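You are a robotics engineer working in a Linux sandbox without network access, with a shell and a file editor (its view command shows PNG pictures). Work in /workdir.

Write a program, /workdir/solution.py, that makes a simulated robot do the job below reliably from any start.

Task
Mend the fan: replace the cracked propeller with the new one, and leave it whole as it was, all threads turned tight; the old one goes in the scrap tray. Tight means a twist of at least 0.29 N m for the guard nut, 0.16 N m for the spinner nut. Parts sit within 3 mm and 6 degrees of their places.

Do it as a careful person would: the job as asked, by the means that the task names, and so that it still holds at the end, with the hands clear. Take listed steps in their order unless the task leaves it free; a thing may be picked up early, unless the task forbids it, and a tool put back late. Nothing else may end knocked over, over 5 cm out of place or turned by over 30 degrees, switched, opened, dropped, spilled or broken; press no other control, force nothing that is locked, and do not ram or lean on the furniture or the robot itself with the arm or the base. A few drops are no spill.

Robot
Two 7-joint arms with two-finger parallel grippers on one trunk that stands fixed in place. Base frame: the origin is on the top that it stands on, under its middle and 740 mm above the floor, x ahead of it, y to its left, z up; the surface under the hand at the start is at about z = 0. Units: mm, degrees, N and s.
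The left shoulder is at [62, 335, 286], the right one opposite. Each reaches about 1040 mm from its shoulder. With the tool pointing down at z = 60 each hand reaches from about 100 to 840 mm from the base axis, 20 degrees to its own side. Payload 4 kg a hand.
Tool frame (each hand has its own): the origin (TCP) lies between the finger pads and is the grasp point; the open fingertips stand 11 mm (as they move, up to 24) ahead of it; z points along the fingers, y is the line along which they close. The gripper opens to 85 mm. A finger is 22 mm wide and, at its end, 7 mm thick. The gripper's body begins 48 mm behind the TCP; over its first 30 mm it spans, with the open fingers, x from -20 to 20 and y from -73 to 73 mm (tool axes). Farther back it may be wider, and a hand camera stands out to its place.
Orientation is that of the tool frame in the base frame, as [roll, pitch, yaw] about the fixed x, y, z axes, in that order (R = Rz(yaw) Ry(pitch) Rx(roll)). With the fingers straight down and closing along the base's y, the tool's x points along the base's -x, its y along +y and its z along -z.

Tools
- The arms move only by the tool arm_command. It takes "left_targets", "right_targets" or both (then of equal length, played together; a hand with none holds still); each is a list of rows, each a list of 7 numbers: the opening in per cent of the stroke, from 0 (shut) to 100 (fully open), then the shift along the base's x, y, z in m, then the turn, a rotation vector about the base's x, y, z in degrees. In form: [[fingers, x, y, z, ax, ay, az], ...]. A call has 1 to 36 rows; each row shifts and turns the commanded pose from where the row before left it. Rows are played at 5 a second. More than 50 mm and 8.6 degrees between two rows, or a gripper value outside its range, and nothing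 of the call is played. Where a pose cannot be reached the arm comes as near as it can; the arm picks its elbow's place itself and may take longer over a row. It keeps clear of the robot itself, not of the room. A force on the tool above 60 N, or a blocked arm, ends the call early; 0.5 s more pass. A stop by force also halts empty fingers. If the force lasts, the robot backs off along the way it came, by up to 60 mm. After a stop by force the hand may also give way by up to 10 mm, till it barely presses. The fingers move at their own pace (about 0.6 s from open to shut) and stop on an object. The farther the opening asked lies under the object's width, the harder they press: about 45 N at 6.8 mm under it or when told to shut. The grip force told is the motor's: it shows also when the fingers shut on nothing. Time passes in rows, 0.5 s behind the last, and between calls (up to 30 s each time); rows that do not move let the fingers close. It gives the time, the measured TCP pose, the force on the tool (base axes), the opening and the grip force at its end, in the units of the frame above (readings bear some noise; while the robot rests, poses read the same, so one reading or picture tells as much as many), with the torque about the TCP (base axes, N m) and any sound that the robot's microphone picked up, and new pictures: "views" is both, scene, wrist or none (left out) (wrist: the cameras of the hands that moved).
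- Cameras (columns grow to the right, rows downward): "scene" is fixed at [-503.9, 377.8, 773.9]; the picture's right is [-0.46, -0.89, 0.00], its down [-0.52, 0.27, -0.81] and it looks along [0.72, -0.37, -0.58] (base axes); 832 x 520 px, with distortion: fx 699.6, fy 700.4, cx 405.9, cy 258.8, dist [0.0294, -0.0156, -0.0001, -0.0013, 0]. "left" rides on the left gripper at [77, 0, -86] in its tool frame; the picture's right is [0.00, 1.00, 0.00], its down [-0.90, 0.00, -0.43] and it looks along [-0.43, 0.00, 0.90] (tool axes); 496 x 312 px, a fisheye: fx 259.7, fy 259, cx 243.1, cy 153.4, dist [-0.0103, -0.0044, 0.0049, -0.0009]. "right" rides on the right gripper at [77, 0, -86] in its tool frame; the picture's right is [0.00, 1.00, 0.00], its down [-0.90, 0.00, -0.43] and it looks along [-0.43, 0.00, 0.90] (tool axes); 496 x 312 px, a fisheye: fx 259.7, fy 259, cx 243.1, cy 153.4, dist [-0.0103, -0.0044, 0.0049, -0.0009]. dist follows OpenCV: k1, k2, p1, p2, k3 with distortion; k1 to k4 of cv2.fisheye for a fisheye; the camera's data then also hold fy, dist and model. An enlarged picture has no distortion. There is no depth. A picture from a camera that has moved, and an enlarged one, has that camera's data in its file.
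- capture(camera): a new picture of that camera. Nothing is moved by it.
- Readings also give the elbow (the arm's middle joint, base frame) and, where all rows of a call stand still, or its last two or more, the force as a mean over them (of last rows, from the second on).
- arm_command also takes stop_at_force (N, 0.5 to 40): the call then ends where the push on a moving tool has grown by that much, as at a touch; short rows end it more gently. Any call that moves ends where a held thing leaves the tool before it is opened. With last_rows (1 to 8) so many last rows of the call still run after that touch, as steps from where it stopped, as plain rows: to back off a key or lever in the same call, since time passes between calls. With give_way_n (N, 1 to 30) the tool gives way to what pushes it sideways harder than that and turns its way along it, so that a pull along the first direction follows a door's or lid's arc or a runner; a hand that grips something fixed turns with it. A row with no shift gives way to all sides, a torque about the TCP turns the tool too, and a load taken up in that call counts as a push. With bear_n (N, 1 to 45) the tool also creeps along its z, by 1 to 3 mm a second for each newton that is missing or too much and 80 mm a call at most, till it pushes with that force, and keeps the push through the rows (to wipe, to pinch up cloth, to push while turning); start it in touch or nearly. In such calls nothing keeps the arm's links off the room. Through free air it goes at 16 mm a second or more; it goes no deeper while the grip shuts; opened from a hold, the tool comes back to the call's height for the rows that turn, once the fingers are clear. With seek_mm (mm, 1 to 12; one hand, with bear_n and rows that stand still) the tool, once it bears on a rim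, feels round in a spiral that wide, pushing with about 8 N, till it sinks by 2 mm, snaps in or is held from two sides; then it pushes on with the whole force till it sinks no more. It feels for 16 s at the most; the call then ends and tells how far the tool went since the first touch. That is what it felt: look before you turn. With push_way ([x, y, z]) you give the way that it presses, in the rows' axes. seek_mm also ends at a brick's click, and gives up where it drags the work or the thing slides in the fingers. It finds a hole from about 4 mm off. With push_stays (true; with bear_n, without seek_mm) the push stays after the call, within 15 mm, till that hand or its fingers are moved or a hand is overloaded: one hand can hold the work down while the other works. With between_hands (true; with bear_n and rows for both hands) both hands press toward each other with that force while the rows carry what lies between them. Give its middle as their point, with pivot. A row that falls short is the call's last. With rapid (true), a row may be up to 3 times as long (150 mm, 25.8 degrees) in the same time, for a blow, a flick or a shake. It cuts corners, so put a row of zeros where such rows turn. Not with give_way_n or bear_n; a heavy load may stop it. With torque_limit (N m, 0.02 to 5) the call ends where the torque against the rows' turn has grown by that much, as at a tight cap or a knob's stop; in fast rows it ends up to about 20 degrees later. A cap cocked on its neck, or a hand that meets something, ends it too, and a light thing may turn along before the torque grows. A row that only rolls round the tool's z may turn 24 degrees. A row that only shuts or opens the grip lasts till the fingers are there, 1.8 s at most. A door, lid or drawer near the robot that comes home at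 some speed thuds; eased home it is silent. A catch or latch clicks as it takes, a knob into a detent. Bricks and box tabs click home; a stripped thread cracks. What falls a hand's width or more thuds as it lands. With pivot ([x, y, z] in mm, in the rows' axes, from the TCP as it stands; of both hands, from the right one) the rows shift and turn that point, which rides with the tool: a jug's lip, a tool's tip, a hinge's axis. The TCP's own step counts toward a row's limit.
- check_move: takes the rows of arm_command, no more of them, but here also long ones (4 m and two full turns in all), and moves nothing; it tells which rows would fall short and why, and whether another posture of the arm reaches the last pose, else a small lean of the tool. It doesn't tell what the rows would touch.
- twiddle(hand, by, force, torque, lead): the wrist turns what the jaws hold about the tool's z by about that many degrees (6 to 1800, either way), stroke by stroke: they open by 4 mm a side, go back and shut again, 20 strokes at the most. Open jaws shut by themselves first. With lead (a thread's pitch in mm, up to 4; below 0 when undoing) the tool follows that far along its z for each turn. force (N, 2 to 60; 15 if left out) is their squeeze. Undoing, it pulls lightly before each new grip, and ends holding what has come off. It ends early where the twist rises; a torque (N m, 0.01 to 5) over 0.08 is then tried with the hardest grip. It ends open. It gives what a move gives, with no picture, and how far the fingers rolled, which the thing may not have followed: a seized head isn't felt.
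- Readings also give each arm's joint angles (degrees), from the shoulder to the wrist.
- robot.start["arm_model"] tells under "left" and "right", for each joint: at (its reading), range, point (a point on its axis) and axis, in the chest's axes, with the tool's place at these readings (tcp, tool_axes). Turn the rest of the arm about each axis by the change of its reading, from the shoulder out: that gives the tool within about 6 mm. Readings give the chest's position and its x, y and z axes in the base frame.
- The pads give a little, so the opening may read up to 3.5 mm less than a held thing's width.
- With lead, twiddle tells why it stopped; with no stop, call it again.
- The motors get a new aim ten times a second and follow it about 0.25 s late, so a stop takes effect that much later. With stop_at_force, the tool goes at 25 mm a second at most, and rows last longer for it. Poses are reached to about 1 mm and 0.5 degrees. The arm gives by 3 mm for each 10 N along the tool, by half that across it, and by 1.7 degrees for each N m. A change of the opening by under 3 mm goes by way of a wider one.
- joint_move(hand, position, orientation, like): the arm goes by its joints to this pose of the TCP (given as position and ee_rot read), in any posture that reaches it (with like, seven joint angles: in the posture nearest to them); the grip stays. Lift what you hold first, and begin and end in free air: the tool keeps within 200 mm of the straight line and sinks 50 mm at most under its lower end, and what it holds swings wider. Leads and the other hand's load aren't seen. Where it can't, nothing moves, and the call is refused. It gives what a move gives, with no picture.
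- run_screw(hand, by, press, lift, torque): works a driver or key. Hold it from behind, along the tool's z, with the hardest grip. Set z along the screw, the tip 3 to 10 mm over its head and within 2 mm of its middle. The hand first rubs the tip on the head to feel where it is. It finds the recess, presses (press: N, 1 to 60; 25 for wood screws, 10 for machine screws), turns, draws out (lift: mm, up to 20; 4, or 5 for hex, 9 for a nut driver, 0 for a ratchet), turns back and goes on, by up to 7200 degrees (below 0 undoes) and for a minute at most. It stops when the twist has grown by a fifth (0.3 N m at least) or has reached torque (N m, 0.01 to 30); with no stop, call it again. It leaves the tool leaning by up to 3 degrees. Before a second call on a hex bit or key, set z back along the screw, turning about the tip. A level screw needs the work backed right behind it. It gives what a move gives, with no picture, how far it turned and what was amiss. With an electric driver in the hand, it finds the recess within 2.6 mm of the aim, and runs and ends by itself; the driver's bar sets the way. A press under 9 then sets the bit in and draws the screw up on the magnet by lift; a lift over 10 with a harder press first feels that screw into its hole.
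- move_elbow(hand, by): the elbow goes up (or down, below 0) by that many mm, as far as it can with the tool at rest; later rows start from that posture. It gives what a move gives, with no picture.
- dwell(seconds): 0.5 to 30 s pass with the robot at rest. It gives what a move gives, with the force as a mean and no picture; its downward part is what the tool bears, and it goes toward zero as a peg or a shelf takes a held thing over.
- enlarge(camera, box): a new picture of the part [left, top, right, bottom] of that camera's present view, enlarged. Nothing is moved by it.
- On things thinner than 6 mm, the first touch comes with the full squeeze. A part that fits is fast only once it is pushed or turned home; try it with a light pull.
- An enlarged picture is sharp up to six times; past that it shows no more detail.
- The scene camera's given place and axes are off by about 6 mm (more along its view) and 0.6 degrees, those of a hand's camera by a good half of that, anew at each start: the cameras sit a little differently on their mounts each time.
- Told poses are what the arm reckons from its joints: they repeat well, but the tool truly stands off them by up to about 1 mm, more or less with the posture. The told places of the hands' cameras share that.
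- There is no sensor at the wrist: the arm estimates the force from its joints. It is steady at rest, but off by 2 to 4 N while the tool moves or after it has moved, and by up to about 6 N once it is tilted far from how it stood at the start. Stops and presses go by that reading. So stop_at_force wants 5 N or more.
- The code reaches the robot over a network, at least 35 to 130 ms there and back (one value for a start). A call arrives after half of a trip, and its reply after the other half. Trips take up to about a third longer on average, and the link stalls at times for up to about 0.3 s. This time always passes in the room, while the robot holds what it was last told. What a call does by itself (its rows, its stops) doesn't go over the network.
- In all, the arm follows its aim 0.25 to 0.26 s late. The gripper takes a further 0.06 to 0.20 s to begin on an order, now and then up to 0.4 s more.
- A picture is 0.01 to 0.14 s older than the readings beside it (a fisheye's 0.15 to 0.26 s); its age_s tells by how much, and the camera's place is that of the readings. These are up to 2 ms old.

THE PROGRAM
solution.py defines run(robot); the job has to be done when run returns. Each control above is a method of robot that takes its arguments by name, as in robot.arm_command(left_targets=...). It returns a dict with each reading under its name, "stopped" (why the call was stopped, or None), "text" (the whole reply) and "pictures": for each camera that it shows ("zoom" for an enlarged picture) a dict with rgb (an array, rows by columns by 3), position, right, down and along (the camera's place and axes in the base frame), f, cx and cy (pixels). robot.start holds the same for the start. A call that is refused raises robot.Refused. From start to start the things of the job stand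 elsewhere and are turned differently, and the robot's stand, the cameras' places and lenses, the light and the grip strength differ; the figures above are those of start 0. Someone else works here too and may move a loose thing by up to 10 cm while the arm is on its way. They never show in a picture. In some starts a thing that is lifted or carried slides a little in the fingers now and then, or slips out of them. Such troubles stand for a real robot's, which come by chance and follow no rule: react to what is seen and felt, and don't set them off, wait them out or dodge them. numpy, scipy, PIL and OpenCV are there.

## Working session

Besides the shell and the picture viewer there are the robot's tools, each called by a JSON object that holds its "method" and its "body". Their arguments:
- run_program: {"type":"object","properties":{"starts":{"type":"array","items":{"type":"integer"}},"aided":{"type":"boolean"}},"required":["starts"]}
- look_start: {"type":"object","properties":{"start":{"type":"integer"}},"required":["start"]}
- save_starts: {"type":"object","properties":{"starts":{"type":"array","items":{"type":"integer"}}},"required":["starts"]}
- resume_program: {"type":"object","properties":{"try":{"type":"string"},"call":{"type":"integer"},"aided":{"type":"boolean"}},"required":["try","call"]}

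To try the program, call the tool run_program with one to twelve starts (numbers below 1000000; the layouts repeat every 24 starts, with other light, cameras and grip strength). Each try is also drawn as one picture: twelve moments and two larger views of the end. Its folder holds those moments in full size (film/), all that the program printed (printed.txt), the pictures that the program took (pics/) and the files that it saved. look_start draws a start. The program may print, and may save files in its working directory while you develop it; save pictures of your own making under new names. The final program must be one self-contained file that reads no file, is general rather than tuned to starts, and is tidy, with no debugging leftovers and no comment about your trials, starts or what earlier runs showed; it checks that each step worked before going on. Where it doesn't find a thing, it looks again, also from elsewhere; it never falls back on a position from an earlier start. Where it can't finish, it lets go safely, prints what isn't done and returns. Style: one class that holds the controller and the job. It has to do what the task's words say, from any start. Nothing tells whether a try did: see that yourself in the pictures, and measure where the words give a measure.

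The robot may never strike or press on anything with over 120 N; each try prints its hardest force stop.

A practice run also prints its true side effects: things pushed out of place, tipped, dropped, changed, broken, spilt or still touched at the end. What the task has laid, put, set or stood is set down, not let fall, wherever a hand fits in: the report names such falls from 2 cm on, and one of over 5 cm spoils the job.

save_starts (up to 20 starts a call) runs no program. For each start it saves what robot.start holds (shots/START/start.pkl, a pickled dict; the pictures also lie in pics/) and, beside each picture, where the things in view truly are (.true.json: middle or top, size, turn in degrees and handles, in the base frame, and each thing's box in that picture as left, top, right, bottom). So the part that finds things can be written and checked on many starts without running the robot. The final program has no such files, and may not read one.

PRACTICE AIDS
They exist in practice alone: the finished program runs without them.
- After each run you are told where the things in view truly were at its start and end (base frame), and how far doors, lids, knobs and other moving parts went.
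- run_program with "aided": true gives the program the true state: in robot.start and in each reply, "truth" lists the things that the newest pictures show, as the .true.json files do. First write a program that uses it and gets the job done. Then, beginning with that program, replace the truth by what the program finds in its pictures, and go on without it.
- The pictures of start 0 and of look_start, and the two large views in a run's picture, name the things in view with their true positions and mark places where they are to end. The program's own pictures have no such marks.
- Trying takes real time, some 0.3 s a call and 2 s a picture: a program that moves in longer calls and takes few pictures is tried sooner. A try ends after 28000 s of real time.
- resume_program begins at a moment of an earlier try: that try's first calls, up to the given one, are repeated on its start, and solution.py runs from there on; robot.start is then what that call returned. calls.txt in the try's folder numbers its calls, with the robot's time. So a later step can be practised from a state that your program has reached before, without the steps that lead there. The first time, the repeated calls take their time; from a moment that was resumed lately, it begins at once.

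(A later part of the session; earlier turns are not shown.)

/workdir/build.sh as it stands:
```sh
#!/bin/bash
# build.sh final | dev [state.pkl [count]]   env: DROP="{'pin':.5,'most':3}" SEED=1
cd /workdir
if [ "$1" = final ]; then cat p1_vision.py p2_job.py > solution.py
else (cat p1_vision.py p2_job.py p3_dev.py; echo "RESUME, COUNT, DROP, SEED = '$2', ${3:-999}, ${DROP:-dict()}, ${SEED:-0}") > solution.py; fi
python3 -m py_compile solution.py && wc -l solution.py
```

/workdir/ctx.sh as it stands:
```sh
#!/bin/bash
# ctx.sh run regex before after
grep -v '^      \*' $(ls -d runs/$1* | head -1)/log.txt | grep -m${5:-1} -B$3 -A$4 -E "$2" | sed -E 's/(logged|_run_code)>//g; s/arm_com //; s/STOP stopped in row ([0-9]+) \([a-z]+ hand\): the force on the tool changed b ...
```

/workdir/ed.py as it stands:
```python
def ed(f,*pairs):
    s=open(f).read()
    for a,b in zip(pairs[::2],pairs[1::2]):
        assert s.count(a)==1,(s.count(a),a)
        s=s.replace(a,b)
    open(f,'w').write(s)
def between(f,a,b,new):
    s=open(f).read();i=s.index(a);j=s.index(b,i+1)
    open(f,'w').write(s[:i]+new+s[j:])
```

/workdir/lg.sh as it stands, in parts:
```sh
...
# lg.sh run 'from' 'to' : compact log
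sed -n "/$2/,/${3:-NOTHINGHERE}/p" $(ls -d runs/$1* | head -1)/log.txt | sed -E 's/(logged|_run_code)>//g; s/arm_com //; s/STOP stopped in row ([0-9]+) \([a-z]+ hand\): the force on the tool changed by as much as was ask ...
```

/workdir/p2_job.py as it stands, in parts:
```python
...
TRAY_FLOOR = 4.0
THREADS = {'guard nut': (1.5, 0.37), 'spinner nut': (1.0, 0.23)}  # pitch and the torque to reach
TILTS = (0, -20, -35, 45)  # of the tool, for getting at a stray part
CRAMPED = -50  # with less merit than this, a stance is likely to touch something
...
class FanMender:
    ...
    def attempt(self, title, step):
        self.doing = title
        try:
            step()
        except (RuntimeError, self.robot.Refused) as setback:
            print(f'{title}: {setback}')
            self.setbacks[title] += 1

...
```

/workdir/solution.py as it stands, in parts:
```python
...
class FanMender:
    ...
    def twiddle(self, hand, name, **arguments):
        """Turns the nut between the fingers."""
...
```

```bash
cd /workdir; for r in 169 175 177 186; do echo "## $r"; grep -E 'twiddle' runs/043_start$r/log.txt | sed -E 's/ r \[[^]]*\]//; s/ q \[[^]]*\]//; s/ F \[[^]]*\]//; s/[a-z_]+>[a-z_]+>([a-z_]+>[a-z_]+)/\1/' | cut -c1-330; done; tail -5 runs/043_start169/printed.txt; ls runs/043_start169 | grep -v look | grep -v state
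```

```text
## 169
124 t=266.9 twiddle r unscrew>twiddle {'force': 30, 'by': -720, 'lead': -1.0} p [159.8, 49.7, 154.9] w 43.3  ['fingers rolled: -720.0', 'strokes: 5']
126 t=332.0 twiddle r unscrew>twiddle {'force': 30, 'by': -720, 'lead': -1.0} p [159.8, 50.3, 155.4] w 43.3  ['fingers rolled: -720.0', 'strokes: 5']
128 t=395.0 twiddle r unscrew>twiddle {'force': 30, 'by': -720, 'lead': -1.0} p [159.3, 49.0, 162.1] w 28.9 STOP it has come off its thread and is still held ['fingers rolled: -720.0', 'strokes: 5']
185 t=503.5 twiddle r tighten>twiddle {'force': 30, 'by': 360, 'lead': 1.5, 'torque': 0.37} p [159.7, 49.8, 97.0] w 70.7 STOP the twist at the wrist rose to the torque asked for ['fingers rolled: 8.0', 'strokes: 2']
236 t=615.0 twiddle r tighten>twiddle {'force': 30, 'by': 360, 'lead': 1.0, 'torque': 0.23} p [160.0, 50.7, 158.1] w 42.2  ['fingers rolled: 360.0', 'strokes: 3']
238 t=644.4 twiddle r tighten>twiddle {'force': 30, 'by': 360, 'lead': 1.0, 'torque': 0.23} p [159.9, 49.8, 157.4] w 42.2  ['fingers rolled: 360.0', 'strokes: 3']
240 t=673.5 twiddle r tighten>twiddle {'force': 30, 'by': 360, 'lead': 1.0, 'torque': 0.23} p [159.7, 49.9, 156.8] w 42.2  ['fingers rolled: 360.0', 'strokes: 3']
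242 t=702.5 twiddle r tighten>twiddle {'force': 30, 'by': 360, 'lead': 1.0, 'torque': 0.23} p [159.7, 49.7, 155.8] w 42.6  ['fingers rolled: 360.0', 'strokes: 3']
244 t=731.6 twiddle r tighten>twiddle {'force': 30, 'by': 360, 'lead': 1.0, 'torque': 0.23} p [159.9, 49.8, 154.4] w 42.2  ['fingers rolled: 360.0', 'strokes: 3']
246 t=768.6 twiddle r tighten>twiddle {'force': 30, 'by': 360, 'lead': 1.0, 'torque': 0.23} p [160.6, 49.6, 154.0] w 42.9 STOP the twist at the wrist rose to the torque asked for ['fingers rolled: 325.0', 'strokes: 4']
## 175
153 t=319.5 twiddle l unscrew>twiddle {'force': 30, 'by': -720, 'lead': -1.0} p [160.2, -150.1, 155.7] w 44.0  ['fingers rolled: -691.0', 'strokes: 6']
155 t=383.8 twiddle l unscrew>twiddle {'force': 30, 'by': -720, 'lead': -1.0} p [160.0, -149.8, 155.9] w 44.0  ['fingers rolled: -720.0', 'strokes: 5']
157 t=449.7 twiddle l unscrew>twiddle {'force': 30, 'by': -720, 'lead': -1.0} p [160.1, -150.4, 157.4] w 43.7  ['fingers rolled: -720.0', 'strokes: 5']
159 t=465.7 twiddle l unscrew>twiddle {'force': 30, 'by': -720, 'lead': -1.0} p [159.4, -150.1, 163.2] w 28.8 STOP it has come off its thread and is still held ['fingers rolled: -190.0', 'strokes: 2']
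257 t=627.8 twiddle l tighten>twiddle {'force': 30, 'by': 360, 'lead': 1.5, 'torque': 0.37} p [160.1, -149.8, 97.7] w 70.8 STOP the twist at the wrist rose to the torque asked for ['fingers rolled: 22.0', 'strokes: 2']
315 t=752.6 twiddle l tighten>twiddle {'force': 30, 'by': 360, 'lead': 1.0, 'torque': 0.23} p [159.8, -150.4, 158.4] w 42.0  ['fingers rolled: 360.0', 'strokes: 3']
317 t=780.8 twiddle l tighten>twiddle {'force': 30, 'by': 360, 'lead': 1.0, 'torque': 0.23} p [160.1, -150.8, 158.1] w 42.0  ['fingers rolled: 360.0', 'strokes: 3']
319 t=808.8 twiddle l tighten>twiddle {'force': 30, 'by': 360, 'lead': 1.0, 'torque': 0.23} p [160.0, -150.0, 157.3] w 42.0  ['fingers rolled: 360.0', 'strokes: 3']
321 t=836.7 twiddle l tighten>twiddle {'force': 30, 'by': 360, 'lead': 1.0, 'torque': 0.23} p [159.6, -150.0, 157.0] w 42.0  ['fingers rolled: 360.0', 'strokes: 3']
323 t=865.1 twiddle l tighten>twiddle {'force': 30, 'by': 360, 'lead': 1.0, 'torque': 0.23} p [159.8, -149.7, 155.5] w 42.0  ['fingers rolled: 360.0', 'strokes: 3']
325 t=893.4 twiddle l tighten>twiddle {'force': 30, 'by': 360, 'lead': 1.0, 'torque': 0.23} p [160.0, -150.1, 155.0] w 42.0  ['fingers rolled: 360.0', 'strokes: 3']
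327 t=910.9 twiddle l tighten>twiddle {'force': 30, 'by': 360, 'lead': 1.0, 'torque': 0.23} p [159.7, -150.4, 155.4] w 42.0 STOP the twist at the wrist rose to the torque asked for ['fingers rolled: 11.0', 'strokes: 2']
## 177
125 t=275.7 twiddle l unscrew>twiddle {'force': 30, 'by': -720, 'lead': -1.0} p [160.1, -50.3, 154.7] w 43.3  ['fingers rolled: -720.0', 'strokes: 6']
127 t=341.6 twiddle l unscrew>twiddle {'force': 30, 'by': -720, 'lead': -1.0} p [159.9, -49.9, 155.7] w 42.0  ['fingers rolled: -720.0', 'strokes: 5']
129 t=407.1 twiddle l unscrew>twiddle {'force': 30, 'by': -720, 'lead': -1.0} p [160.2, -50.9, 158.5] w 42.0  ['fingers rolled: -720.0', 'strokes: 5']
131 t=422.9 twiddle l unscrew>twiddle {'force': 30, 'by': -720, 'lead': -1.0} p [159.5, -50.3, 162.0] w 28.3 STOP it has come off its thread and is still held ['fingers rolled: -200.0', 'strokes: 2']
192 t=534.3 twiddle l tighten>twiddle {'force': 30, 'by': 360, 'lead': 1.5, 'torque': 0.37} p [160.1, -50.1, 97.6] w 70.8 STOP the twist at the wrist rose to the torque asked for ['fingers rolled: 2.0', 'strokes: 2']
239 t=628.2 twiddle l tighten>twiddle {'force': 30, 'by': 360, 'lead': 1.0, 'torque': 0.23} p [160.1, -50.7, 157.5] w 42.0  ['fingers rolled: 360.0', 'strokes: 3']
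241 t=656.8 twiddle l tighten>twiddle {'force': 30, 'by': 360, 'lead': 1.0, 'torque': 0.23} p [160.5, -51.0, 156.7] w 42.0  ['fingers rolled: 360.0', 'strokes: 3']
243 t=685.1 twiddle l tighten>twiddle {'force': 30, 'by': 360, 'lead': 1.0, 'torque': 0.23} p [160.2, -50.3, 155.8] w 42.0  ['fingers rolled: 360.0', 'strokes: 3']
245 t=713.4 twiddle l tighten>twiddle {'force': 30, 'by': 360, 'lead': 1.0, 'torque': 0.23} p [160.1, -50.3, 155.3] w 42.0  ['fingers rolled: 360.0', 'strokes: 3']
247 t=741.7 twiddle l tighten>twiddle {'force': 30, 'by': 360, 'lead': 1.0, 'torque': 0.23} p [160.2, -50.5, 154.8] w 42.0  ['fingers rolled: 360.0', 'strokes: 3']
249 t=779.3 twiddle l tighten>twiddle {'force': 30, 'by': 360, 'lead': 1.0, 'torque': 0.23} p [160.4, -50.1, 154.5] w 42.0 STOP the twist at the wrist rose to the torque asked for ['fingers rolled: 336.0', 'strokes: 4']
## 186
126 t=255.2 twiddle r unscrew>twiddle {'force': 30, 'by': -720, 'lead': -1.0} p [160.8, 50.1, 154.1] w 43.1  ['fingers rolled: -720.0', 'strokes: 5']
128 t=320.3 twiddle r unscrew>twiddle {'force': 30, 'by': -720, 'lead': -1.0} p [160.8, 49.5, 157.1] w 41.9  ['fingers rolled: -720.0', 'strokes: 5']
130 t=383.3 twiddle r unscrew>twiddle {'force': 30, 'by': -720, 'lead': -1.0} p [160.8, 49.9, 162.0] w 28.8 STOP it has come off its thread and is still held ['fingers rolled: -720.0', 'strokes: 5']
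192 t=505.1 twiddle r tighten>twiddle {'force': 30, 'by': 360, 'lead': 1.5, 'torque': 0.37} p [160.4, 49.9, 97.6] w 70.7 STOP the twist at the wrist rose to the torque asked for ['fingers rolled: 2.0', 'strokes: 2']
251 t=626.7 twiddle r tighten>twiddle {'force': 30, 'by': 360, 'lead': 1.0, 'torque': 0.23} p [159.9, 49.6, 158.2] w 41.9  ['fingers rolled: 360.0', 'strokes: 3']
253 t=655.3 twiddle r tighten>twiddle {'force': 30, 'by': 360, 'lead': 1.0, 'torque': 0.23} p [160.1, 49.7, 157.5] w 41.9  ['fingers rolled: 360.0', 'strokes: 3']
255 t=683.9 twiddle r tighten>twiddle {'force': 30, 'by': 360, 'lead': 1.0, 'torque': 0.23} p [160.2, 49.5, 156.4] w 41.9  ['fingers rolled: 360.0', 'strokes: 3']
257 t=712.8 twiddle r tighten>twiddle {'force': 30, 'by': 360, 'lead': 1.0, 'torque': 0.23} p [160.3, 50.0, 155.9] w 41.9  ['fingers rolled: 360.0', 'strokes: 3']
259 t=741.6 twiddle r tighten>twiddle {'force': 30, 'by': 360, 'lead': 1.0, 'torque': 0.23} p [159.7, 49.2, 154.7] w 41.9  ['fingers rolled: 360.0', 'strokes: 3']
261 t=770.2 twiddle r tighten>twiddle {'force': 30, 'by': 360, 'lead': 1.0, 'torque': 0.23} p [159.9, 49.6, 154.0] w 41.9  ['fingers rolled: 360.0', 'strokes: 3']
263 t=787.5 twiddle r tighten>twiddle {'force': 30, 'by': 360, 'lead': 1.0, 'torque': 0.23} p [160.1, 49.4, 154.0] w 41.9 STOP the twist at the wrist rose to the torque asked for ['fingers rolled: 2.0', 'strokes: 2']
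The fan is mended.
calls 342 pics 40 t 933.0 dev drops 0
calls.txt
film
film.png
log.txt
pics
printed.txt
solution.py
```

```bash
cd /workdir; cat > tq.py <<'E'
import numpy as np
def run(robot):
    s=robot.start
    hand=min(('left','right'),key=lambda h:s[h+'_position'][2])
    name='guard nut' if s[hand+'_position'][2]<120 else 'spinner'
    def yaw():
        r=robot.capture(camera=hand); T=r['truth']; T=T['things'] if isinstance(T,dict) else T
        return [round(t['yaw'],1) for t in T if t['name'].startswith(name)]
    r=robot.arm_command(**{hand+'_targets':[[0]*7]*6})
    t0=r[hand+'_wrist_torque'][2]; y0=r[hand+'_ee_rot'][2]
    print(hand,name,'w',r[hand+'_gripper_width'],'t0',t0,yaw())
    out=[]
    for i in range(14):
        r=robot.arm_command(**{hand+'_targets':[[0,0,0,0,0,0,-0.6]]+[[0]*7]*3})
        out.append((round(r[hand+'_ee_rot'][2]-y0,1),round(r[hand+'_wrist_torque'][2]-t0,2),yaw()))
    print(out)
E
cp tq.py solution.py
```

```text
(no output)
```

{"method": "resume_program", "body": {"try": "043_start186", "call": 192, "aided": true}}

```text
start 186: the program ran to its end; ended at 530 s after 30 calls; force stops 0; side effects: fa ring is still touched; picture: runs/044_start186/film.png
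truly, at the start (base frame, mm): lower wire guard middle [160.0, 50.0, 90.0], turned -90.0 degrees; new propeller middle [29.0, -155.0, 13.0], turned 105.0 degrees; domed wire guard middle [160.0, 50.0, 137.0], turned -90.0 degrees; guard nut middle [160.0, 50.0, 79.0], turned -90.0 degrees; spinner nut middle [160.0, 50.0, 135.0], turned -90.0 degrees; rim pin middle [232.0, -22.0, 111.0], turned -90.0 degrees; rim pin middle [232.0, 122.0, 111.0], turned -90.0 degrees; rim pin middle [88.0, 122.0, 111.0], turned -90.0 degrees; rim pin middle [88.0, -22.0, 111.0], turned -90.0 degrees; cracked propeller middle [157.0, 45.0, 107.0], turned -90.0 degrees; scrap top [232.0, -233.0, 4.0], turned -89.0 degrees; leaflet middle [401.0, 302.0, 133.0], turned -87.0 degrees; scrap tray middle [232.0, -233.0, 15.0], turned -89.0 degrees
truly, at the end (base frame, mm): lower wire guard middle [160.0, 50.0, 90.0], turned -90.0 degrees; new propeller middle [29.0, -155.0, 13.0], turned 105.0 degrees; thrust washer middle [390.0, -34.0, 3.0], turned -138.0 degrees; domed wire guard middle [145.0, 585.0, 33.0], turned 52.0 degrees; guard nut middle [160.0, 50.0, 79.0], turned -109.0 degrees; spinner nut middle [435.0, -149.0, 9.0], turned 33.0 degrees; rim pin middle [336.0, -48.0, 14.0], turned 151.0 degrees; rim pin middle [446.0, -49.0, 14.0], turned -99.0 degrees; rim pin middle [204.0, 206.0, 14.0], turned -150.0 degrees; rim pin middle [391.0, -90.0, 14.0], turned -129.0 degrees; cracked propeller middle [227.0, -235.0, 17.0], turned -135.0 degrees; scrap top [232.0, -233.0, 4.0], turned -89.0 degrees; scrap tray middle [232.0, -233.0, 15.0], turned -89.0 degrees; leaflet middle [401.0, 302.0, 133.0], turned -87.0 degrees
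right guard nut w 47.7 t0 0.04 [-101.0]
[(-0.5, -0.31, [-102.0]), (-1.0, -0.29, [-102.0]), (-1.9, 0.21, [-103.0]), (-2.2, 0.32, [-103.0]), (-3.1, -0.36, [-104.0]), (-3.4, 0.18, [-105.0]), (-4.3, -0.34, [-106.0]), (-4.6, 0.35, [-106.0]), (-5.3, 0.17, [-106.0]), (-5.6, -0.21, [-107.0]), (-6.4, -0.2, [-107.0]), (-7.1, 0.07, [-108.0]), (-7.4, -0.03, [-108.0]), (-8.3, 0.07, [-109.0])]
```

{"method": "resume_program", "body": {"try": "043_start186", "call": 263, "aided": true}}

```text
start 186: the program ran to its end; ended at 810 s after 30 calls; force stops 0; side effects: fa spinner is still touched; picture: runs/045_start186/film.png
truly, at the start (base frame, mm): lower wire guard middle [160.0, 50.0, 90.0], turned -90.0 degrees; new propeller middle [29.0, -155.0, 13.0], turned 105.0 degrees; domed wire guard middle [160.0, 50.0, 137.0], turned -90.0 degrees; guard nut middle [160.0, 50.0, 79.0], turned -90.0 degrees; spinner nut middle [160.0, 50.0, 135.0], turned -90.0 degrees; rim pin middle [232.0, -22.0, 111.0], turned -90.0 degrees; rim pin middle [232.0, 122.0, 111.0], turned -90.0 degrees; rim pin middle [88.0, 122.0, 111.0], turned -90.0 degrees; rim pin middle [88.0, -22.0, 111.0], turned -90.0 degrees; cracked propeller middle [157.0, 45.0, 107.0], turned -90.0 degrees; scrap top [232.0, -233.0, 4.0], turned -89.0 degrees; leaflet middle [401.0, 302.0, 133.0], turned -87.0 degrees; scrap tray middle [232.0, -233.0, 15.0], turned -89.0 degrees
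truly, at the end (base frame, mm): lower wire guard middle [160.0, 50.0, 90.0], turned -90.0 degrees; new propeller middle [155.0, 53.0, 107.0], turned 176.0 degrees; domed wire guard middle [145.0, 585.0, 33.0], turned 52.0 degrees; guard nut middle [160.0, 50.0, 79.0], turned -101.0 degrees; spinner nut middle [160.0, 50.0, 135.0], turned 82.0 degrees; rim pin middle [336.0, -48.0, 14.0], turned 151.0 degrees; rim pin middle [446.0, -49.0, 14.0], turned -99.0 degrees; rim pin middle [204.0, 206.0, 14.0], turned -150.0 degrees; rim pin middle [391.0, -90.0, 14.0], turned -129.0 degrees; cracked propeller middle [227.0, -235.0, 17.0], turned -135.0 degrees; scrap top [232.0, -233.0, 4.0], turned -89.0 degrees; scrap tray middle [232.0, -233.0, 15.0], turned -89.0 degrees; leaflet middle [401.0, 302.0, 133.0], turned -87.0 degrees
right spinner w 28.8 t0 -0.04 [88.0]
[(-0.2, 0.23, [88.0]), (-0.4, 0.26, [88.0]), (-1.1, 0.09, [87.0]), (-1.8, 0.15, [87.0]), (-2.5, 0.32, [86.0]), (-3.2, 0.25, [86.0]), (-3.3, 0.29, [86.0]), (-4.3, 0.28, [85.0]), (-4.9, 0.24, [84.0]), (-5.5, 0.35, [84.0]), (-6.1, 0.32, [83.0]), (-6.7, 0.33, [83.0]), (-7.4, 0.37, [82.0]), (-8.0, 0.41, [82.0])]
```

```bash
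cd /workdir; cat > tq.py <<'E'
import numpy as np
def run(robot):
    s=robot.start
    hand=min(('left','right'),key=lambda h:s[h+'_position'][2])
    name='guard nut' if s[hand+'_position'][2]<120 else 'spinner'
    def yaw():
        r=robot.capture(camera=hand); T=r['truth']; T=T['things'] if isinstance(T,dict) else T
        return [round(t['yaw'],1) for t in T if t['name'].startswith(name)]
    def go(g,a,n=1):
        return robot.arm_command(**{hand+'_targets':[[g,0,0,0,0,0,a]]*n})
    def tq(g):
        v=[go(g,0)[hand+'_wrist_torque'][2] for _ in range(6)]
        return round(float(np.mean(v)),2),round(float(np.std(v)),2)
    print('open',tq(s[hand+'_gripper_width']/.85))
    g=0
    r=go(g,0,6)
    y0=r[hand+'_ee_rot'][2]
    print(hand,name,'w',r[hand+'_gripper_width'],r[hand+'_finger_force'],tq(g),yaw())
    for a in (-1,-1,-1,3,1,1,1,2,2,3,3,3,5,5):
        r=go(g,a/4,4)
        print(round(r[hand+'_ee_rot'][2]-y0,1),r[hand+'_wrist_torque'][2],tq(g),yaw(),[l for l in r['text'].split('\n') if 'heard' in l])
E
cp tq.py solution.py
```

```text
(no output)
```

{"method": "resume_program", "body": {"try": "043_start186", "call": 192, "aided": true}}

```text
start 186: the program ran to its end; ended at 606 s after 126 calls; force stops 0; side effects: fa ring is still touched; picture: runs/046_start186/film.png
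truly, at the start (base frame, mm): lower wire guard middle [160.0, 50.0, 90.0], turned -90.0 degrees; new propeller middle [29.0, -155.0, 13.0], turned 105.0 degrees; domed wire guard middle [160.0, 50.0, 137.0], turned -90.0 degrees; guard nut middle [160.0, 50.0, 79.0], turned -90.0 degrees; spinner nut middle [160.0, 50.0, 135.0], turned -90.0 degrees; rim pin middle [232.0, -22.0, 111.0], turned -90.0 degrees; rim pin middle [232.0, 122.0, 111.0], turned -90.0 degrees; rim pin middle [88.0, 122.0, 111.0], turned -90.0 degrees; rim pin middle [88.0, -22.0, 111.0], turned -90.0 degrees; cracked propeller middle [157.0, 45.0, 107.0], turned -90.0 degrees; scrap top [232.0, -233.0, 4.0], turned -89.0 degrees; leaflet middle [401.0, 302.0, 133.0], turned -87.0 degrees; scrap tray middle [232.0, -233.0, 15.0], turned -89.0 degrees
truly, at the end (base frame, mm): lower wire guard middle [160.0, 50.0, 90.0], turned -90.0 degrees; new propeller middle [29.0, -155.0, 13.0], turned 105.0 degrees; thrust washer middle [390.0, -34.0, 3.0], turned -138.0 degrees; domed wire guard middle [145.0, 585.0, 33.0], turned 52.0 degrees; guard nut middle [160.0, 50.0, 79.0], turned -88.0 degrees; spinner nut middle [435.0, -149.0, 9.0], turned 33.0 degrees; rim pin middle [336.0, -48.0, 14.0], turned 151.0 degrees; rim pin middle [446.0, -49.0, 14.0], turned -99.0 degrees; rim pin middle [204.0, 206.0, 14.0], turned -150.0 degrees; rim pin middle [391.0, -90.0, 14.0], turned -129.0 degrees; cracked propeller middle [227.0, -235.0, 17.0], turned -135.0 degrees; scrap top [232.0, -233.0, 4.0], turned -89.0 degrees; scrap tray middle [232.0, -233.0, 15.0], turned -89.0 degrees; leaflet middle [401.0, 302.0, 133.0], turned -87.0 degrees
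open (-0.1, 0.02)
right guard nut w 47.7 35.4 (-0.09, 0.22) [-101.0]
-0.6 0.25 (0.04, 0.25) [-103.0] []
-1.8 -0.28 (0.11, 0.24) [-104.0] []
-2.6 0.52 (0.02, 0.33) [-105.0] []
-0.2 -0.08 (0.11, 0.17) [-106.0] []
0.7 -0.27 (0.14, 0.24) [-106.0] []
1.8 0.05 (0.27, 0.18) [-107.0] []
3.1 0.07 (0.38, 0.18) [-108.0] []
4.9 0.06 (-0.0, 0.28) [-108.0] []
6.5 -0.35 (-0.08, 0.34) [-107.0] []
9.4 -0.31 (-0.1, 0.34) [-104.0] []
12.7 -0.43 (-0.28, 0.12) [-101.0] []
15.6 -0.2 (-0.14, 0.1) [-98.0] []
20.5 -0.31 (-0.07, 0.06) [-93.0] []
25.4 -0.13 (-0.14, 0.05) [-88.0] []
```

```bash
cd /workdir; ./ctx.sh 043_start186 '^192 ' 7 2; cat > tq.py <<'E'
import numpy as np
def run(robot):
    s=robot.start
    hand=min(('left','right'),key=lambda h:s[h+'_position'][2])
    name='guard nut' if s[hand+'_position'][2]<120 else 'spinner'
    def yaw():
        r=robot.capture(camera=hand); T=r['truth']; T=T['things'] if isinstance(T,dict) else T
        return [round(t['yaw'],1) for t in T if t['name'].startswith(name)]
    def go(g,a,n=1):
        return robot.arm_command(**{hand+'_targets':[[g,0,0,0,0,0,a]]*n})
    def tq(g):
        v=[go(g,0)[hand+'_wrist_torque'][2] for _ in range(4)]
        return round(float(np.mean(v)),2),round(float(np.std(v)),2)
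    print('open',tq(s[hand+'_gripper_width']/.85),yaw())
    g=45.5/.85
    r=go(g,0,6)
    y0=r[hand+'_ee_rot'][2]
    print(hand,name,'w',r[hand+'_gripper_width'],r[hand+'_finger_force'],tq(g),yaw())
    for a in [-2]*10+[-4]*10:
        r=go(g,a/4,4)
        print(round(r[hand+'_ee_rot'][2]-y0,1),r[hand+'_wrist_torque'][2],tq(g),yaw(),r[hand+'_finger_force'],[l for l in r['text'].split('\n') if 'heard' in l])
E
cp tq.py solution.py
```

```text
186 t=486.1 r tighten>take_hold>fly  p [161.2,50.3,210.9] r [180.0,-0.1,75.3] F [-1.0,-1.7,0.3] w 64.5  
187 t=487.1 r fly>move  p [161.3,50.1,174.0] r [180.0,-0.1,75.3] F [-0.5,-1.6,0.6] w 64.5  
188 t=488.4 r settle>move  p [161.2,50.2,117.9] r [-179.9,-0.1,75.3] F [-0.5,-1.5,-1.0] w 64.5  
189 t=489.4 r settle>move  p [161.3,50.5,118.9] r [180.0,-0.1,75.3] F [0.1,-1.5,-1.5] w 64.5  
190 t=491.2 r advance>move {'saf': 6} p [161.4,49.6,97.6] r [180.0,-0.1,75.3] F [-0.8,-0.4,3.1] w 64.5  
191 t=493.0 r close_on>grip  p [160.5,49.9,97.7] r [179.9,0.0,75.4] F [-1.7,0.8,1.4] w 48.0  
   load guard nut [ 0.01  0.   24.7 ] foot [160.8   49.83  73.  ]
192 t=505.1 twiddle r tighten>twiddle {'force': 30,'by': 360,'lead': 1.5,'torque': 0.37} p [160.4,49.9,97.6] r [179.8,0.1,66.0] F [-1.5,-1.2,0.5] w 70.7 STOP the twist at the wrist rose to the torque asked for ['fingers rolled: 2.
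193 t=507.1 r tighten>move  p [160.7,49.7,185.7] r [179.8,0.0,66.0] F [-0.9,-1.3,-1.7] w 70.7  
===== put the new propeller on wall 37857 t 507.1 call 193
```

{"method": "resume_program", "body": {"try": "043_start186", "call": 190, "aided": true}}

```text
start 186: the program ran to its end; ended at 592 s after 131 calls; force stops 0; side effects: fa ring is still touched; picture: runs/047_start186/film.png
truly, at the start (base frame, mm): lower wire guard middle [160.0, 50.0, 90.0], turned -90.0 degrees; new propeller middle [29.0, -155.0, 13.0], turned 105.0 degrees; domed wire guard middle [160.0, 50.0, 137.0], turned -90.0 degrees; guard nut middle [160.0, 50.0, 79.0], turned -90.0 degrees; spinner nut middle [160.0, 50.0, 135.0], turned -90.0 degrees; rim pin middle [232.0, -22.0, 111.0], turned -90.0 degrees; rim pin middle [232.0, 122.0, 111.0], turned -90.0 degrees; rim pin middle [88.0, 122.0, 111.0], turned -90.0 degrees; rim pin middle [88.0, -22.0, 111.0], turned -90.0 degrees; cracked propeller middle [157.0, 45.0, 107.0], turned -90.0 degrees; scrap top [232.0, -233.0, 4.0], turned -89.0 degrees; leaflet middle [401.0, 302.0, 133.0], turned -87.0 degrees; scrap tray middle [232.0, -233.0, 15.0], turned -89.0 degrees
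truly, at the end (base frame, mm): lower wire guard middle [160.0, 50.0, 90.0], turned -90.0 degrees; new propeller middle [29.0, -155.0, 13.0], turned 105.0 degrees; thrust washer middle [390.0, -34.0, 3.0], turned -138.0 degrees; domed wire guard middle [145.0, 585.0, 33.0], turned 52.0 degrees; guard nut middle [160.0, 50.0, 79.0], turned -91.0 degrees; spinner nut middle [435.0, -149.0, 9.0], turned 33.0 degrees; rim pin middle [336.0, -48.0, 14.0], turned 151.0 degrees; rim pin middle [446.0, -49.0, 14.0], turned -99.0 degrees; rim pin middle [204.0, 206.0, 14.0], turned -150.0 degrees; rim pin middle [391.0, -90.0, 14.0], turned -129.0 degrees; cracked propeller middle [227.0, -235.0, 17.0], turned -135.0 degrees; scrap top [232.0, -233.0, 4.0], turned -89.0 degrees; scrap tray middle [232.0, -233.0, 15.0], turned -89.0 degrees; leaflet middle [401.0, 302.0, 133.0], turned -87.0 degrees
open (0.03, 0.01) [-90.0]
right guard nut w 48.0 7.0 (0.08, 0.0) [-90.0]
-1.4 0.1 (0.07, 0.02) [-90.0] 6.6 []
-3.9 0.12 (0.03, 0.03) [-90.0] 7.0 []
-5.6 0.12 (0.06, 0.02) [-90.0] 6.9 []
-7.6 -0.01 (-0.05, 0.05) [-90.0] 6.9 []
-9.7 0.07 (0.05, 0.03) [-90.0] 6.1 []
-12.0 -0.09 (-0.08, 0.01) [-90.0] 5.6 []
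-14.0 0.07 (0.05, 0.01) [-90.0] 4.5 []
-15.7 0.03 (-0.03, 0.01) [-90.0] 4.1 []
-18.3 -0.05 (-0.05, 0.01) [-90.0] 2.6 []
-20.0 -0.08 (-0.09, 0.01) [-90.0] 2.3 []
-23.9 0.01 (0.0, 0.0) [-90.0] 1.8 []
-27.9 0.08 (0.07, 0.0) [-90.0] 4.6 []
-31.6 0.12 (0.08, 0.02) [-90.0] 6.0 []
-36.0 0.12 (0.07, 0.05) [-91.0] 6.9 []
-39.6 0.15 (0.04, 0.06) [-91.0] 10.1 []
-44.1 0.09 (-0.05, 0.04) [-91.0] 9.8 []
-48.0 -0.03 (-0.09, 0.05) [-91.0] 8.2 []
-52.0 0.0 (-0.05, 0.04) [-91.0] 7.1 []
-56.1 0.04 (0.01, 0.03) [-91.0] 4.1 []
-60.1 0.15 (0.1, 0.04) [-91.0] 3.9 []
```

```bash
cd /workdir; cat > tq.py <<'E'
import numpy as np
def run(robot):
    s=robot.start
    hand=min(('left','right'),key=lambda h:s[h+'_position'][2])
    name='guard nut' if s[hand+'_position'][2]<120 else 'spinner'
    def yaw():
        r=robot.capture(camera=hand); T=r['truth']; T=T['things'] if isinstance(T,dict) else T
        return [round(t['yaw'],1) for t in T if t['name'].startswith(name)]
    def go(g,a,n=1):
        return robot.arm_command(**{hand+'_targets':[[g,0,0,0,0,0,a]]*n})
    def tq(g):
        v=[go(g,0)[hand+'_wrist_torque'][2] for _ in range(3)]
        return round(float(np.mean(v)),2),round(float(np.std(v)),2)
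    print('open',tq(s[hand+'_gripper_width']/.85),yaw())
    g=43/.85
    r=go(g,0,6)
    y0=r[hand+'_ee_rot'][2]
    print(hand,name,'w',r[hand+'_gripper_width'],r[hand+'_finger_force'],tq(g),yaw())
    for a in [-1]*4+[-3]*6+[-6]*8:
        r=go(g,a/4,4)
        print(round(r[hand+'_ee_rot'][2]-y0,1),r[hand+'_wrist_torque'][2],tq(g),yaw(),r[hand+'_finger_force'],[l for l in r['text'].split('\n') if 'heard' in l])
E
cp tq.py solution.py
```

```text
(no output)
```

{"method": "resume_program", "body": {"try": "043_start186", "call": 190, "aided": true}}

```text
start 186: the program ran to its end; ended at 567 s after 99 calls; force stops 0; side effects: fa ring is still touched; picture: runs/048_start186/film.png
truly, at the start (base frame, mm): lower wire guard middle [160.0, 50.0, 90.0], turned -90.0 degrees; new propeller middle [29.0, -155.0, 13.0], turned 105.0 degrees; domed wire guard middle [160.0, 50.0, 137.0], turned -90.0 degrees; guard nut middle [160.0, 50.0, 79.0], turned -90.0 degrees; spinner nut middle [160.0, 50.0, 135.0], turned -90.0 degrees; rim pin middle [232.0, -22.0, 111.0], turned -90.0 degrees; rim pin middle [232.0, 122.0, 111.0], turned -90.0 degrees; rim pin middle [88.0, 122.0, 111.0], turned -90.0 degrees; rim pin middle [88.0, -22.0, 111.0], turned -90.0 degrees; cracked propeller middle [157.0, 45.0, 107.0], turned -90.0 degrees; scrap top [232.0, -233.0, 4.0], turned -89.0 degrees; leaflet middle [401.0, 302.0, 133.0], turned -87.0 degrees; scrap tray middle [232.0, -233.0, 15.0], turned -89.0 degrees
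truly, at the end (base frame, mm): lower wire guard middle [160.0, 50.0, 90.0], turned -90.0 degrees; new propeller middle [29.0, -155.0, 13.0], turned 105.0 degrees; thrust washer middle [390.0, -34.0, 3.0], turned -138.0 degrees; domed wire guard middle [145.0, 585.0, 33.0], turned 52.0 degrees; guard nut middle [160.0, 50.0, 79.0], turned -106.0 degrees; spinner nut middle [435.0, -149.0, 9.0], turned 33.0 degrees; rim pin middle [336.0, -48.0, 14.0], turned 151.0 degrees; rim pin middle [204.0, 206.0, 14.0], turned -150.0 degrees; rim pin middle [391.0, -90.0, 14.0], turned -129.0 degrees; cracked propeller middle [227.0, -235.0, 17.0], turned -135.0 degrees; scrap top [232.0, -233.0, 4.0], turned -89.0 degrees; scrap tray middle [232.0, -233.0, 15.0], turned -89.0 degrees; leaflet middle [401.0, 302.0, 133.0], turned -87.0 degrees
open (0.04, 0.01) [-90.0]
right guard nut w 48.0 20.6 (-0.03, 0.01) [-90.0]
-0.7 0.21 (0.12, 0.02) [-91.0] 20.5 []
-1.5 0.1 (0.08, 0.07) [-91.0] 20.8 []
-2.7 0.13 (-0.04, 0.02) [-92.0] 20.4 []
-3.7 0.2 (0.09, 0.07) [-93.0] 20.5 []
-6.7 0.04 (0.06, 0.03) [-96.0] 20.8 []
-9.4 0.08 (0.07, 0.05) [-99.0] 21.0 []
-12.2 0.17 (0.01, 0.1) [-101.0] 21.3 []
-15.5 0.32 (0.16, 0.04) [-101.0] 20.9 []
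-18.6 0.22 (0.17, 0.1) [-101.0] 20.6 []
-22.0 -0.01 (-0.09, 0.06) [-101.0] 19.7 []
-28.1 -0.02 (-0.12, 0.05) [-101.0] 17.0 []
-33.5 0.36 (0.14, 0.17) [-102.0] 12.6 []
-39.5 0.46 (0.29, 0.13) [-105.0] 14.8 []
-45.2 0.36 (0.17, 0.07) [-106.0] 17.1 []
-51.5 0.3 (-0.05, 0.13) [-106.0] 19.0 []
-57.6 0.3 (-0.03, 0.01) [-106.0] 19.7 []
-63.8 0.21 (-0.16, 0.04) [-106.0] 18.1 []
-70.0 -0.05 (-0.07, 0.05) [-106.0] 15.3 []
```

```bash
cd /workdir; cat > tq.py <<'E'
import numpy as np
def run(robot):
    s=robot.start
    hand=min(('left','right'),key=lambda h:s[h+'_position'][2])
    name='guard nut' if s[hand+'_position'][2]<120 else 'spinner'
    def yaw():
        r=robot.capture(camera=hand); T=r['truth']; T=T['things'] if isinstance(T,dict) else T
        return [round(t['yaw'],1) for t in T if t['name'].startswith(name)]
    print(yaw())
    for tq in ((.12,.2,.25,.29,.33,.37,.42,.5,.6,.7,.85,1.0,1.2,1.5) if name=='guard nut' else (.16,.2,.23,.27,.32,.4,.5,.6,.75,.9)):
        r=robot.twiddle(hand=hand,by=90,force=30,torque=tq,lead=1.5 if name=='guard nut' else 1.0)
        extra=[l for l in r['text'].split('\n') if l.startswith(('heard','fingers rolled','strokes'))]
        print(tq,yaw(),r['stopped'],extra,r[hand+'_ee_rot'][2])
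        if 'crack' in r['text']: break
E
cp tq.py solution.py
```

```text
(no output)
```

{"method": "resume_program", "body": {"try": "043_start186", "call": 190, "aided": true}}

```text
start 186: the program ran to its end; ended at 661 s after 29 calls; force stops 0; side effects: none; picture: runs/049_start186/film.png
truly, at the start (base frame, mm): lower wire guard middle [160.0, 50.0, 90.0], turned -90.0 degrees; new propeller middle [29.0, -155.0, 13.0], turned 105.0 degrees; domed wire guard middle [160.0, 50.0, 137.0], turned -90.0 degrees; guard nut middle [160.0, 50.0, 79.0], turned -90.0 degrees; spinner nut middle [160.0, 50.0, 135.0], turned -90.0 degrees; rim pin middle [232.0, -22.0, 111.0], turned -90.0 degrees; rim pin middle [232.0, 122.0, 111.0], turned -90.0 degrees; rim pin middle [88.0, 122.0, 111.0], turned -90.0 degrees; rim pin middle [88.0, -22.0, 111.0], turned -90.0 degrees; cracked propeller middle [157.0, 45.0, 107.0], turned -90.0 degrees; scrap top [232.0, -233.0, 4.0], turned -89.0 degrees; leaflet middle [401.0, 302.0, 133.0], turned -87.0 degrees; scrap tray middle [232.0, -233.0, 15.0], turned -89.0 degrees
truly, at the end (base frame, mm): lower wire guard middle [160.0, 50.0, 90.0], turned -90.0 degrees; new propeller middle [29.0, -155.0, 13.0], turned 105.0 degrees; thrust washer middle [390.0, -34.0, 3.0], turned -138.0 degrees; domed wire guard middle [145.0, 585.0, 33.0], turned 52.0 degrees; guard nut middle [160.0, 50.0, 79.0], turned 171.0 degrees; spinner nut middle [435.0, -149.0, 9.0], turned 33.0 degrees; rim pin middle [336.0, -48.0, 14.0], turned 151.0 degrees; rim pin middle [446.0, -49.0, 14.0], turned -99.0 degrees; rim pin middle [204.0, 206.0, 14.0], turned -150.0 degrees; rim pin middle [391.0, -90.0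, 14.0], turned -129.0 degrees; cracked propeller middle [227.0, -235.0, 17.0], turned -135.0 degrees; scrap top [232.0, -233.0, 4.0], turned -89.0 degrees; scrap tray middle [232.0, -233.0, 15.0], turned -89.0 degrees; leaflet middle [401.0, 302.0, 133.0], turned -87.0 degrees
[-90.0]
0.12 [-92.0] the twist at the wrist rose to the torque asked for ['fingers rolled: 0.0', 'strokes: 2'] 74.6
0.2 [-94.0] the twist at the wrist rose to the torque asked for ['fingers rolled: 0.0', 'strokes: 2'] 73.6
0.25 [-98.0] the twist at the wrist rose to the torque asked for ['fingers rolled: 2.0', 'strokes: 2'] 71.5
0.29 [-111.0] the twist at the wrist rose to the torque asked for ['fingers rolled: 2.0', 'strokes: 2'] 66.0
0.33 [-122.0] the twist at the wrist rose to the torque asked for ['fingers rolled: 1.0', 'strokes: 2'] 59.6
0.37 [-123.0] the twist at the wrist rose to the torque asked for ['fingers rolled: 1.0', 'strokes: 2'] 57.4
0.42 [-126.0] the twist at the wrist rose to the torque asked for ['fingers rolled: 1.0', 'strokes: 2'] 55.1
0.5 [-127.0] the twist at the wrist rose to the torque asked for ['fingers rolled: 1.0', 'strokes: 2'] 53.8
0.6 [-130.0] the twist at the wrist rose to the torque asked for ['fingers rolled: 1.0', 'strokes: 2'] 51.4
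0.7 [-132.0] the twist at the wrist rose to the torque asked for ['fingers rolled: 1.0', 'strokes: 2'] 48.4
0.85 [-153.0] the twist at the wrist rose to the torque asked for ['fingers rolled: 16.0', 'strokes: 2'] 26.7
1.0 [-164.0] the twist at the wrist rose to the torque asked for ['fingers rolled: 1.0', 'strokes: 2'] 17.1
1.2 [-176.0] the twist at the wrist rose to the torque asked for ['fingers rolled: 0.0', 'strokes: 2'] 3.2
1.5 [171.0] None ['fingers rolled: 90.0', 'strokes: 2'] -87.0
```

{"method": "resume_program", "body": {"try": "043_start186", "call": 263, "aided": true}}

```text
start 186: the program ran to its end; ended at 908 s after 21 calls; force stops 0; side effects: none; picture: runs/050_start186/film.png
truly, at the start (base frame, mm): lower wire guard middle [160.0, 50.0, 90.0], turned -90.0 degrees; new propeller middle [29.0, -155.0, 13.0], turned 105.0 degrees; domed wire guard middle [160.0, 50.0, 137.0], turned -90.0 degrees; guard nut middle [160.0, 50.0, 79.0], turned -90.0 degrees; spinner nut middle [160.0, 50.0, 135.0], turned -90.0 degrees; rim pin middle [232.0, -22.0, 111.0], turned -90.0 degrees; rim pin middle [232.0, 122.0, 111.0], turned -90.0 degrees; rim pin middle [88.0, 122.0, 111.0], turned -90.0 degrees; rim pin middle [88.0, -22.0, 111.0], turned -90.0 degrees; cracked propeller middle [157.0, 45.0, 107.0], turned -90.0 degrees; scrap top [232.0, -233.0, 4.0], turned -89.0 degrees; leaflet middle [401.0, 302.0, 133.0], turned -87.0 degrees; scrap tray middle [232.0, -233.0, 15.0], turned -89.0 degrees
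truly, at the end (base frame, mm): lower wire guard middle [160.0, 50.0, 90.0], turned -90.0 degrees; new propeller middle [155.0, 53.0, 107.0], turned 176.0 degrees; domed wire guard middle [145.0, 585.0, 33.0], turned 52.0 degrees; guard nut middle [160.0, 50.0, 79.0], turned -101.0 degrees; spinner nut middle [160.0, 50.0, 135.0], turned 81.0 degrees; rim pin middle [336.0, -48.0, 14.0], turned 151.0 degrees; rim pin middle [446.0, -49.0, 14.0], turned -99.0 degrees; rim pin middle [204.0, 206.0, 14.0], turned -150.0 degrees; rim pin middle [391.0, -90.0, 14.0], turned -129.0 degrees; cracked propeller middle [227.0, -235.0, 17.0], turned -135.0 degrees; scrap top [232.0, -233.0, 4.0], turned -89.0 degrees; scrap tray middle [232.0, -233.0, 15.0], turned -89.0 degrees; leaflet middle [401.0, 302.0, 133.0], turned -87.0 degrees
[88.0]
0.16 [86.0] the twist at the wrist rose to the torque asked for ['fingers rolled: 0.0', 'strokes: 2'] 65.2
0.2 [84.0] the twist at the wrist rose to the torque asked for ['fingers rolled: 1.0', 'strokes: 2'] 63.0
0.23 [83.0] the twist at the wrist rose to the torque asked for ['fingers rolled: 2.0', 'strokes: 2'] 60.5
0.27 [81.0] the twist at the wrist rose to the torque asked for ['fingers rolled: 1.0', 'strokes: 2'] 58.5
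0.32 [81.0] the twist at the wrist rose to the torque asked for ['fingers rolled: 1.0', 'strokes: 2'] 57.5
0.4 [81.0] the twist at the wrist rose to the torque asked for ['fingers rolled: 1.0', 'strokes: 2'] 56.4
0.5 [81.0] the twist at the wrist rose to the torque asked for ['fingers rolled: 1.0', 'strokes: 2'] 54.0
0.6 [81.0] the twist at the wrist rose to the torque asked for ['fingers rolled: 36.0', 'strokes: 2'] 9.7
0.75 [81.0] None ['fingers rolled: 90.0', 'strokes: 2'] -80.0
0.9 [81.0] None ['fingers rolled: 90.0', 'strokes: 2'] -109.9
```

```bash
cd /workdir; cat > tq.py <<'E'
import numpy as np
def run(robot):
    s=robot.start
    hand=min(('left','right'),key=lambda h:s[h+'_position'][2])
    name='guard nut'
    def yaw():
        r=robot.capture(camera=hand); T=r['truth']; T=T['things'] if isinstance(T,dict) else T
        return [round(t['yaw'],1) for t in T if t['name'].startswith(name)]
    def go(g,a,n=1):
        return robot.arm_command(**{hand+'_targets':[[g,0,0,0,0,0,a]]*n})
    go(0,0,3)
    r=robot.twiddle(hand=hand,by=360,force=30,torque=0.7,lead=1.5)
    extra=[l for l in r['text'].split('\n') if l.startswith(('heard','fingers rolled','strokes'))]
    print(yaw(),r['stopped'],extra,r[hand+'_ee_rot'][2], r[hand+'_wrist_torque'][2])
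    for w,sign in ((43,-1),(42,-1),(43,1)):
        g=w/.85
        go(60/.85,0,3); r=go(g,0,6); print('grip',r[hand+'_finger_force'],r[hand+'_wrist_torque'][2],yaw())
        for k in range(4):
            print([go(g,sign*1.5,2)[hand+'_wrist_torque'][2] for _ in range(4)],yaw())
E
cp tq.py solution.py
```

```text
(no output)
```

{"method": "resume_program", "body": {"try": "043_start186", "call": 190, "aided": true}}

```text
start 186: the program ran to its end; ended at 568 s after 72 calls; force stops 0; side effects: fa ring is still touched; picture: runs/051_start186/film.png
truly, at the start (base frame, mm): lower wire guard middle [160.0, 50.0, 90.0], turned -90.0 degrees; new propeller middle [29.0, -155.0, 13.0], turned 105.0 degrees; domed wire guard middle [160.0, 50.0, 137.0], turned -90.0 degrees; guard nut middle [160.0, 50.0, 79.0], turned -90.0 degrees; spinner nut middle [160.0, 50.0, 135.0], turned -90.0 degrees; rim pin middle [232.0, -22.0, 111.0], turned -90.0 degrees; rim pin middle [232.0, 122.0, 111.0], turned -90.0 degrees; rim pin middle [88.0, 122.0, 111.0], turned -90.0 degrees; rim pin middle [88.0, -22.0, 111.0], turned -90.0 degrees; cracked propeller middle [157.0, 45.0, 107.0], turned -90.0 degrees; scrap top [232.0, -233.0, 4.0], turned -89.0 degrees; leaflet middle [401.0, 302.0, 133.0], turned -87.0 degrees; scrap tray middle [232.0, -233.0, 15.0], turned -89.0 degrees
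truly, at the end (base frame, mm): lower wire guard middle [160.0, 50.0, 90.0], turned -90.0 degrees; new propeller middle [29.0, -155.0, 13.0], turned 105.0 degrees; thrust washer middle [390.0, -34.0, 3.0], turned -138.0 degrees; domed wire guard middle [145.0, 585.0, 33.0], turned 52.0 degrees; guard nut middle [160.0, 50.0, 79.0], turned -118.0 degrees; spinner nut middle [435.0, -149.0, 9.0], turned 33.0 degrees; rim pin middle [336.0, -48.0, 14.0], turned 151.0 degrees; rim pin middle [446.0, -49.0, 14.0], turned -99.0 degrees; rim pin middle [204.0, 206.0, 14.0], turned -150.0 degrees; rim pin middle [391.0, -90.0, 14.0], turned -129.0 degrees; cracked propeller middle [227.0, -235.0, 17.0], turned -135.0 degrees; scrap top [232.0, -233.0, 4.0], turned -89.0 degrees; scrap tray middle [232.0, -233.0, 15.0], turned -89.0 degrees; leaflet middle [401.0, 302.0, 133.0], turned -87.0 degrees
[-118.0] the twist at the wrist rose to the torque asked for ['fingers rolled: 42.0', 'strokes: 2'] 87.6 -0.12
grip 17.3 0.1 [-118.0]
[0.36, 0.32, 0.17, 0.22] [-118.0]
[0.21, -0.01, -0.12, -0.05] [-118.0]
[0.28, 0.33, 0.12, 0.34] [-118.0]
[0.29, 0.37, 0.23, 0.27] [-118.0]
grip 21.4 0.05 [-118.0]
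[0.19, 0.06, -0.1, -0.02] [-118.0]
[0.23, 0.5, 0.42, 0.4] [-118.0]
[0.4, 0.32, 0.27, 0.23] [-119.0]
[0.27, 0.13, 0.04, -0.06] [-119.0]
grip 10.8 -0.14 [-119.0]
[-0.08, -0.49, -0.35, -0.38] [-118.0]
[-0.52, -0.37, -0.16, -0.15] [-118.0]
[-0.15, -0.14, -0.11, -0.51] [-118.0]
[-0.49, -0.5, -0.44, -0.45] [-118.0]
```

```bash
cd /workdir; cat > e.py <<'E'
from ed import *
ed('p2_job.py',
'''THREADS = {'guard nut': (1.5, 0.37), 'spinner nut': (1.0, 0.23)}  # pitch and the torque to reach
''','''# Pitch and torque (N m). The wrist reads a twist only roughly, so these lie well over what counts as tight.
THREADS = {'guard nut': (1.5, 0.7), 'spinner nut': (1.0, 0.3)}
''',
'''        except (RuntimeError, self.robot.Refused) as setback:
''','''        except Exception as setback:  # whatever the fault, the hands must still end empty and clear
''')
E
python3 e.py; awk 'length>120' p1_vision.py p2_job.py; ./build.sh final; python3 -m pyflakes solution.py 2>&1 | head; grep -n 'open(\|pickle\|truth\|import os' solution.py; cp p1_vision.py p1_v8.py; cp p2_job.py p2_v8.py; md5sum solution.py
```

```text
1575 solution.py
python3.13: No module named pyflakes
d7852111e5945f11d32bec1988a6cb0c  solution.py
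```

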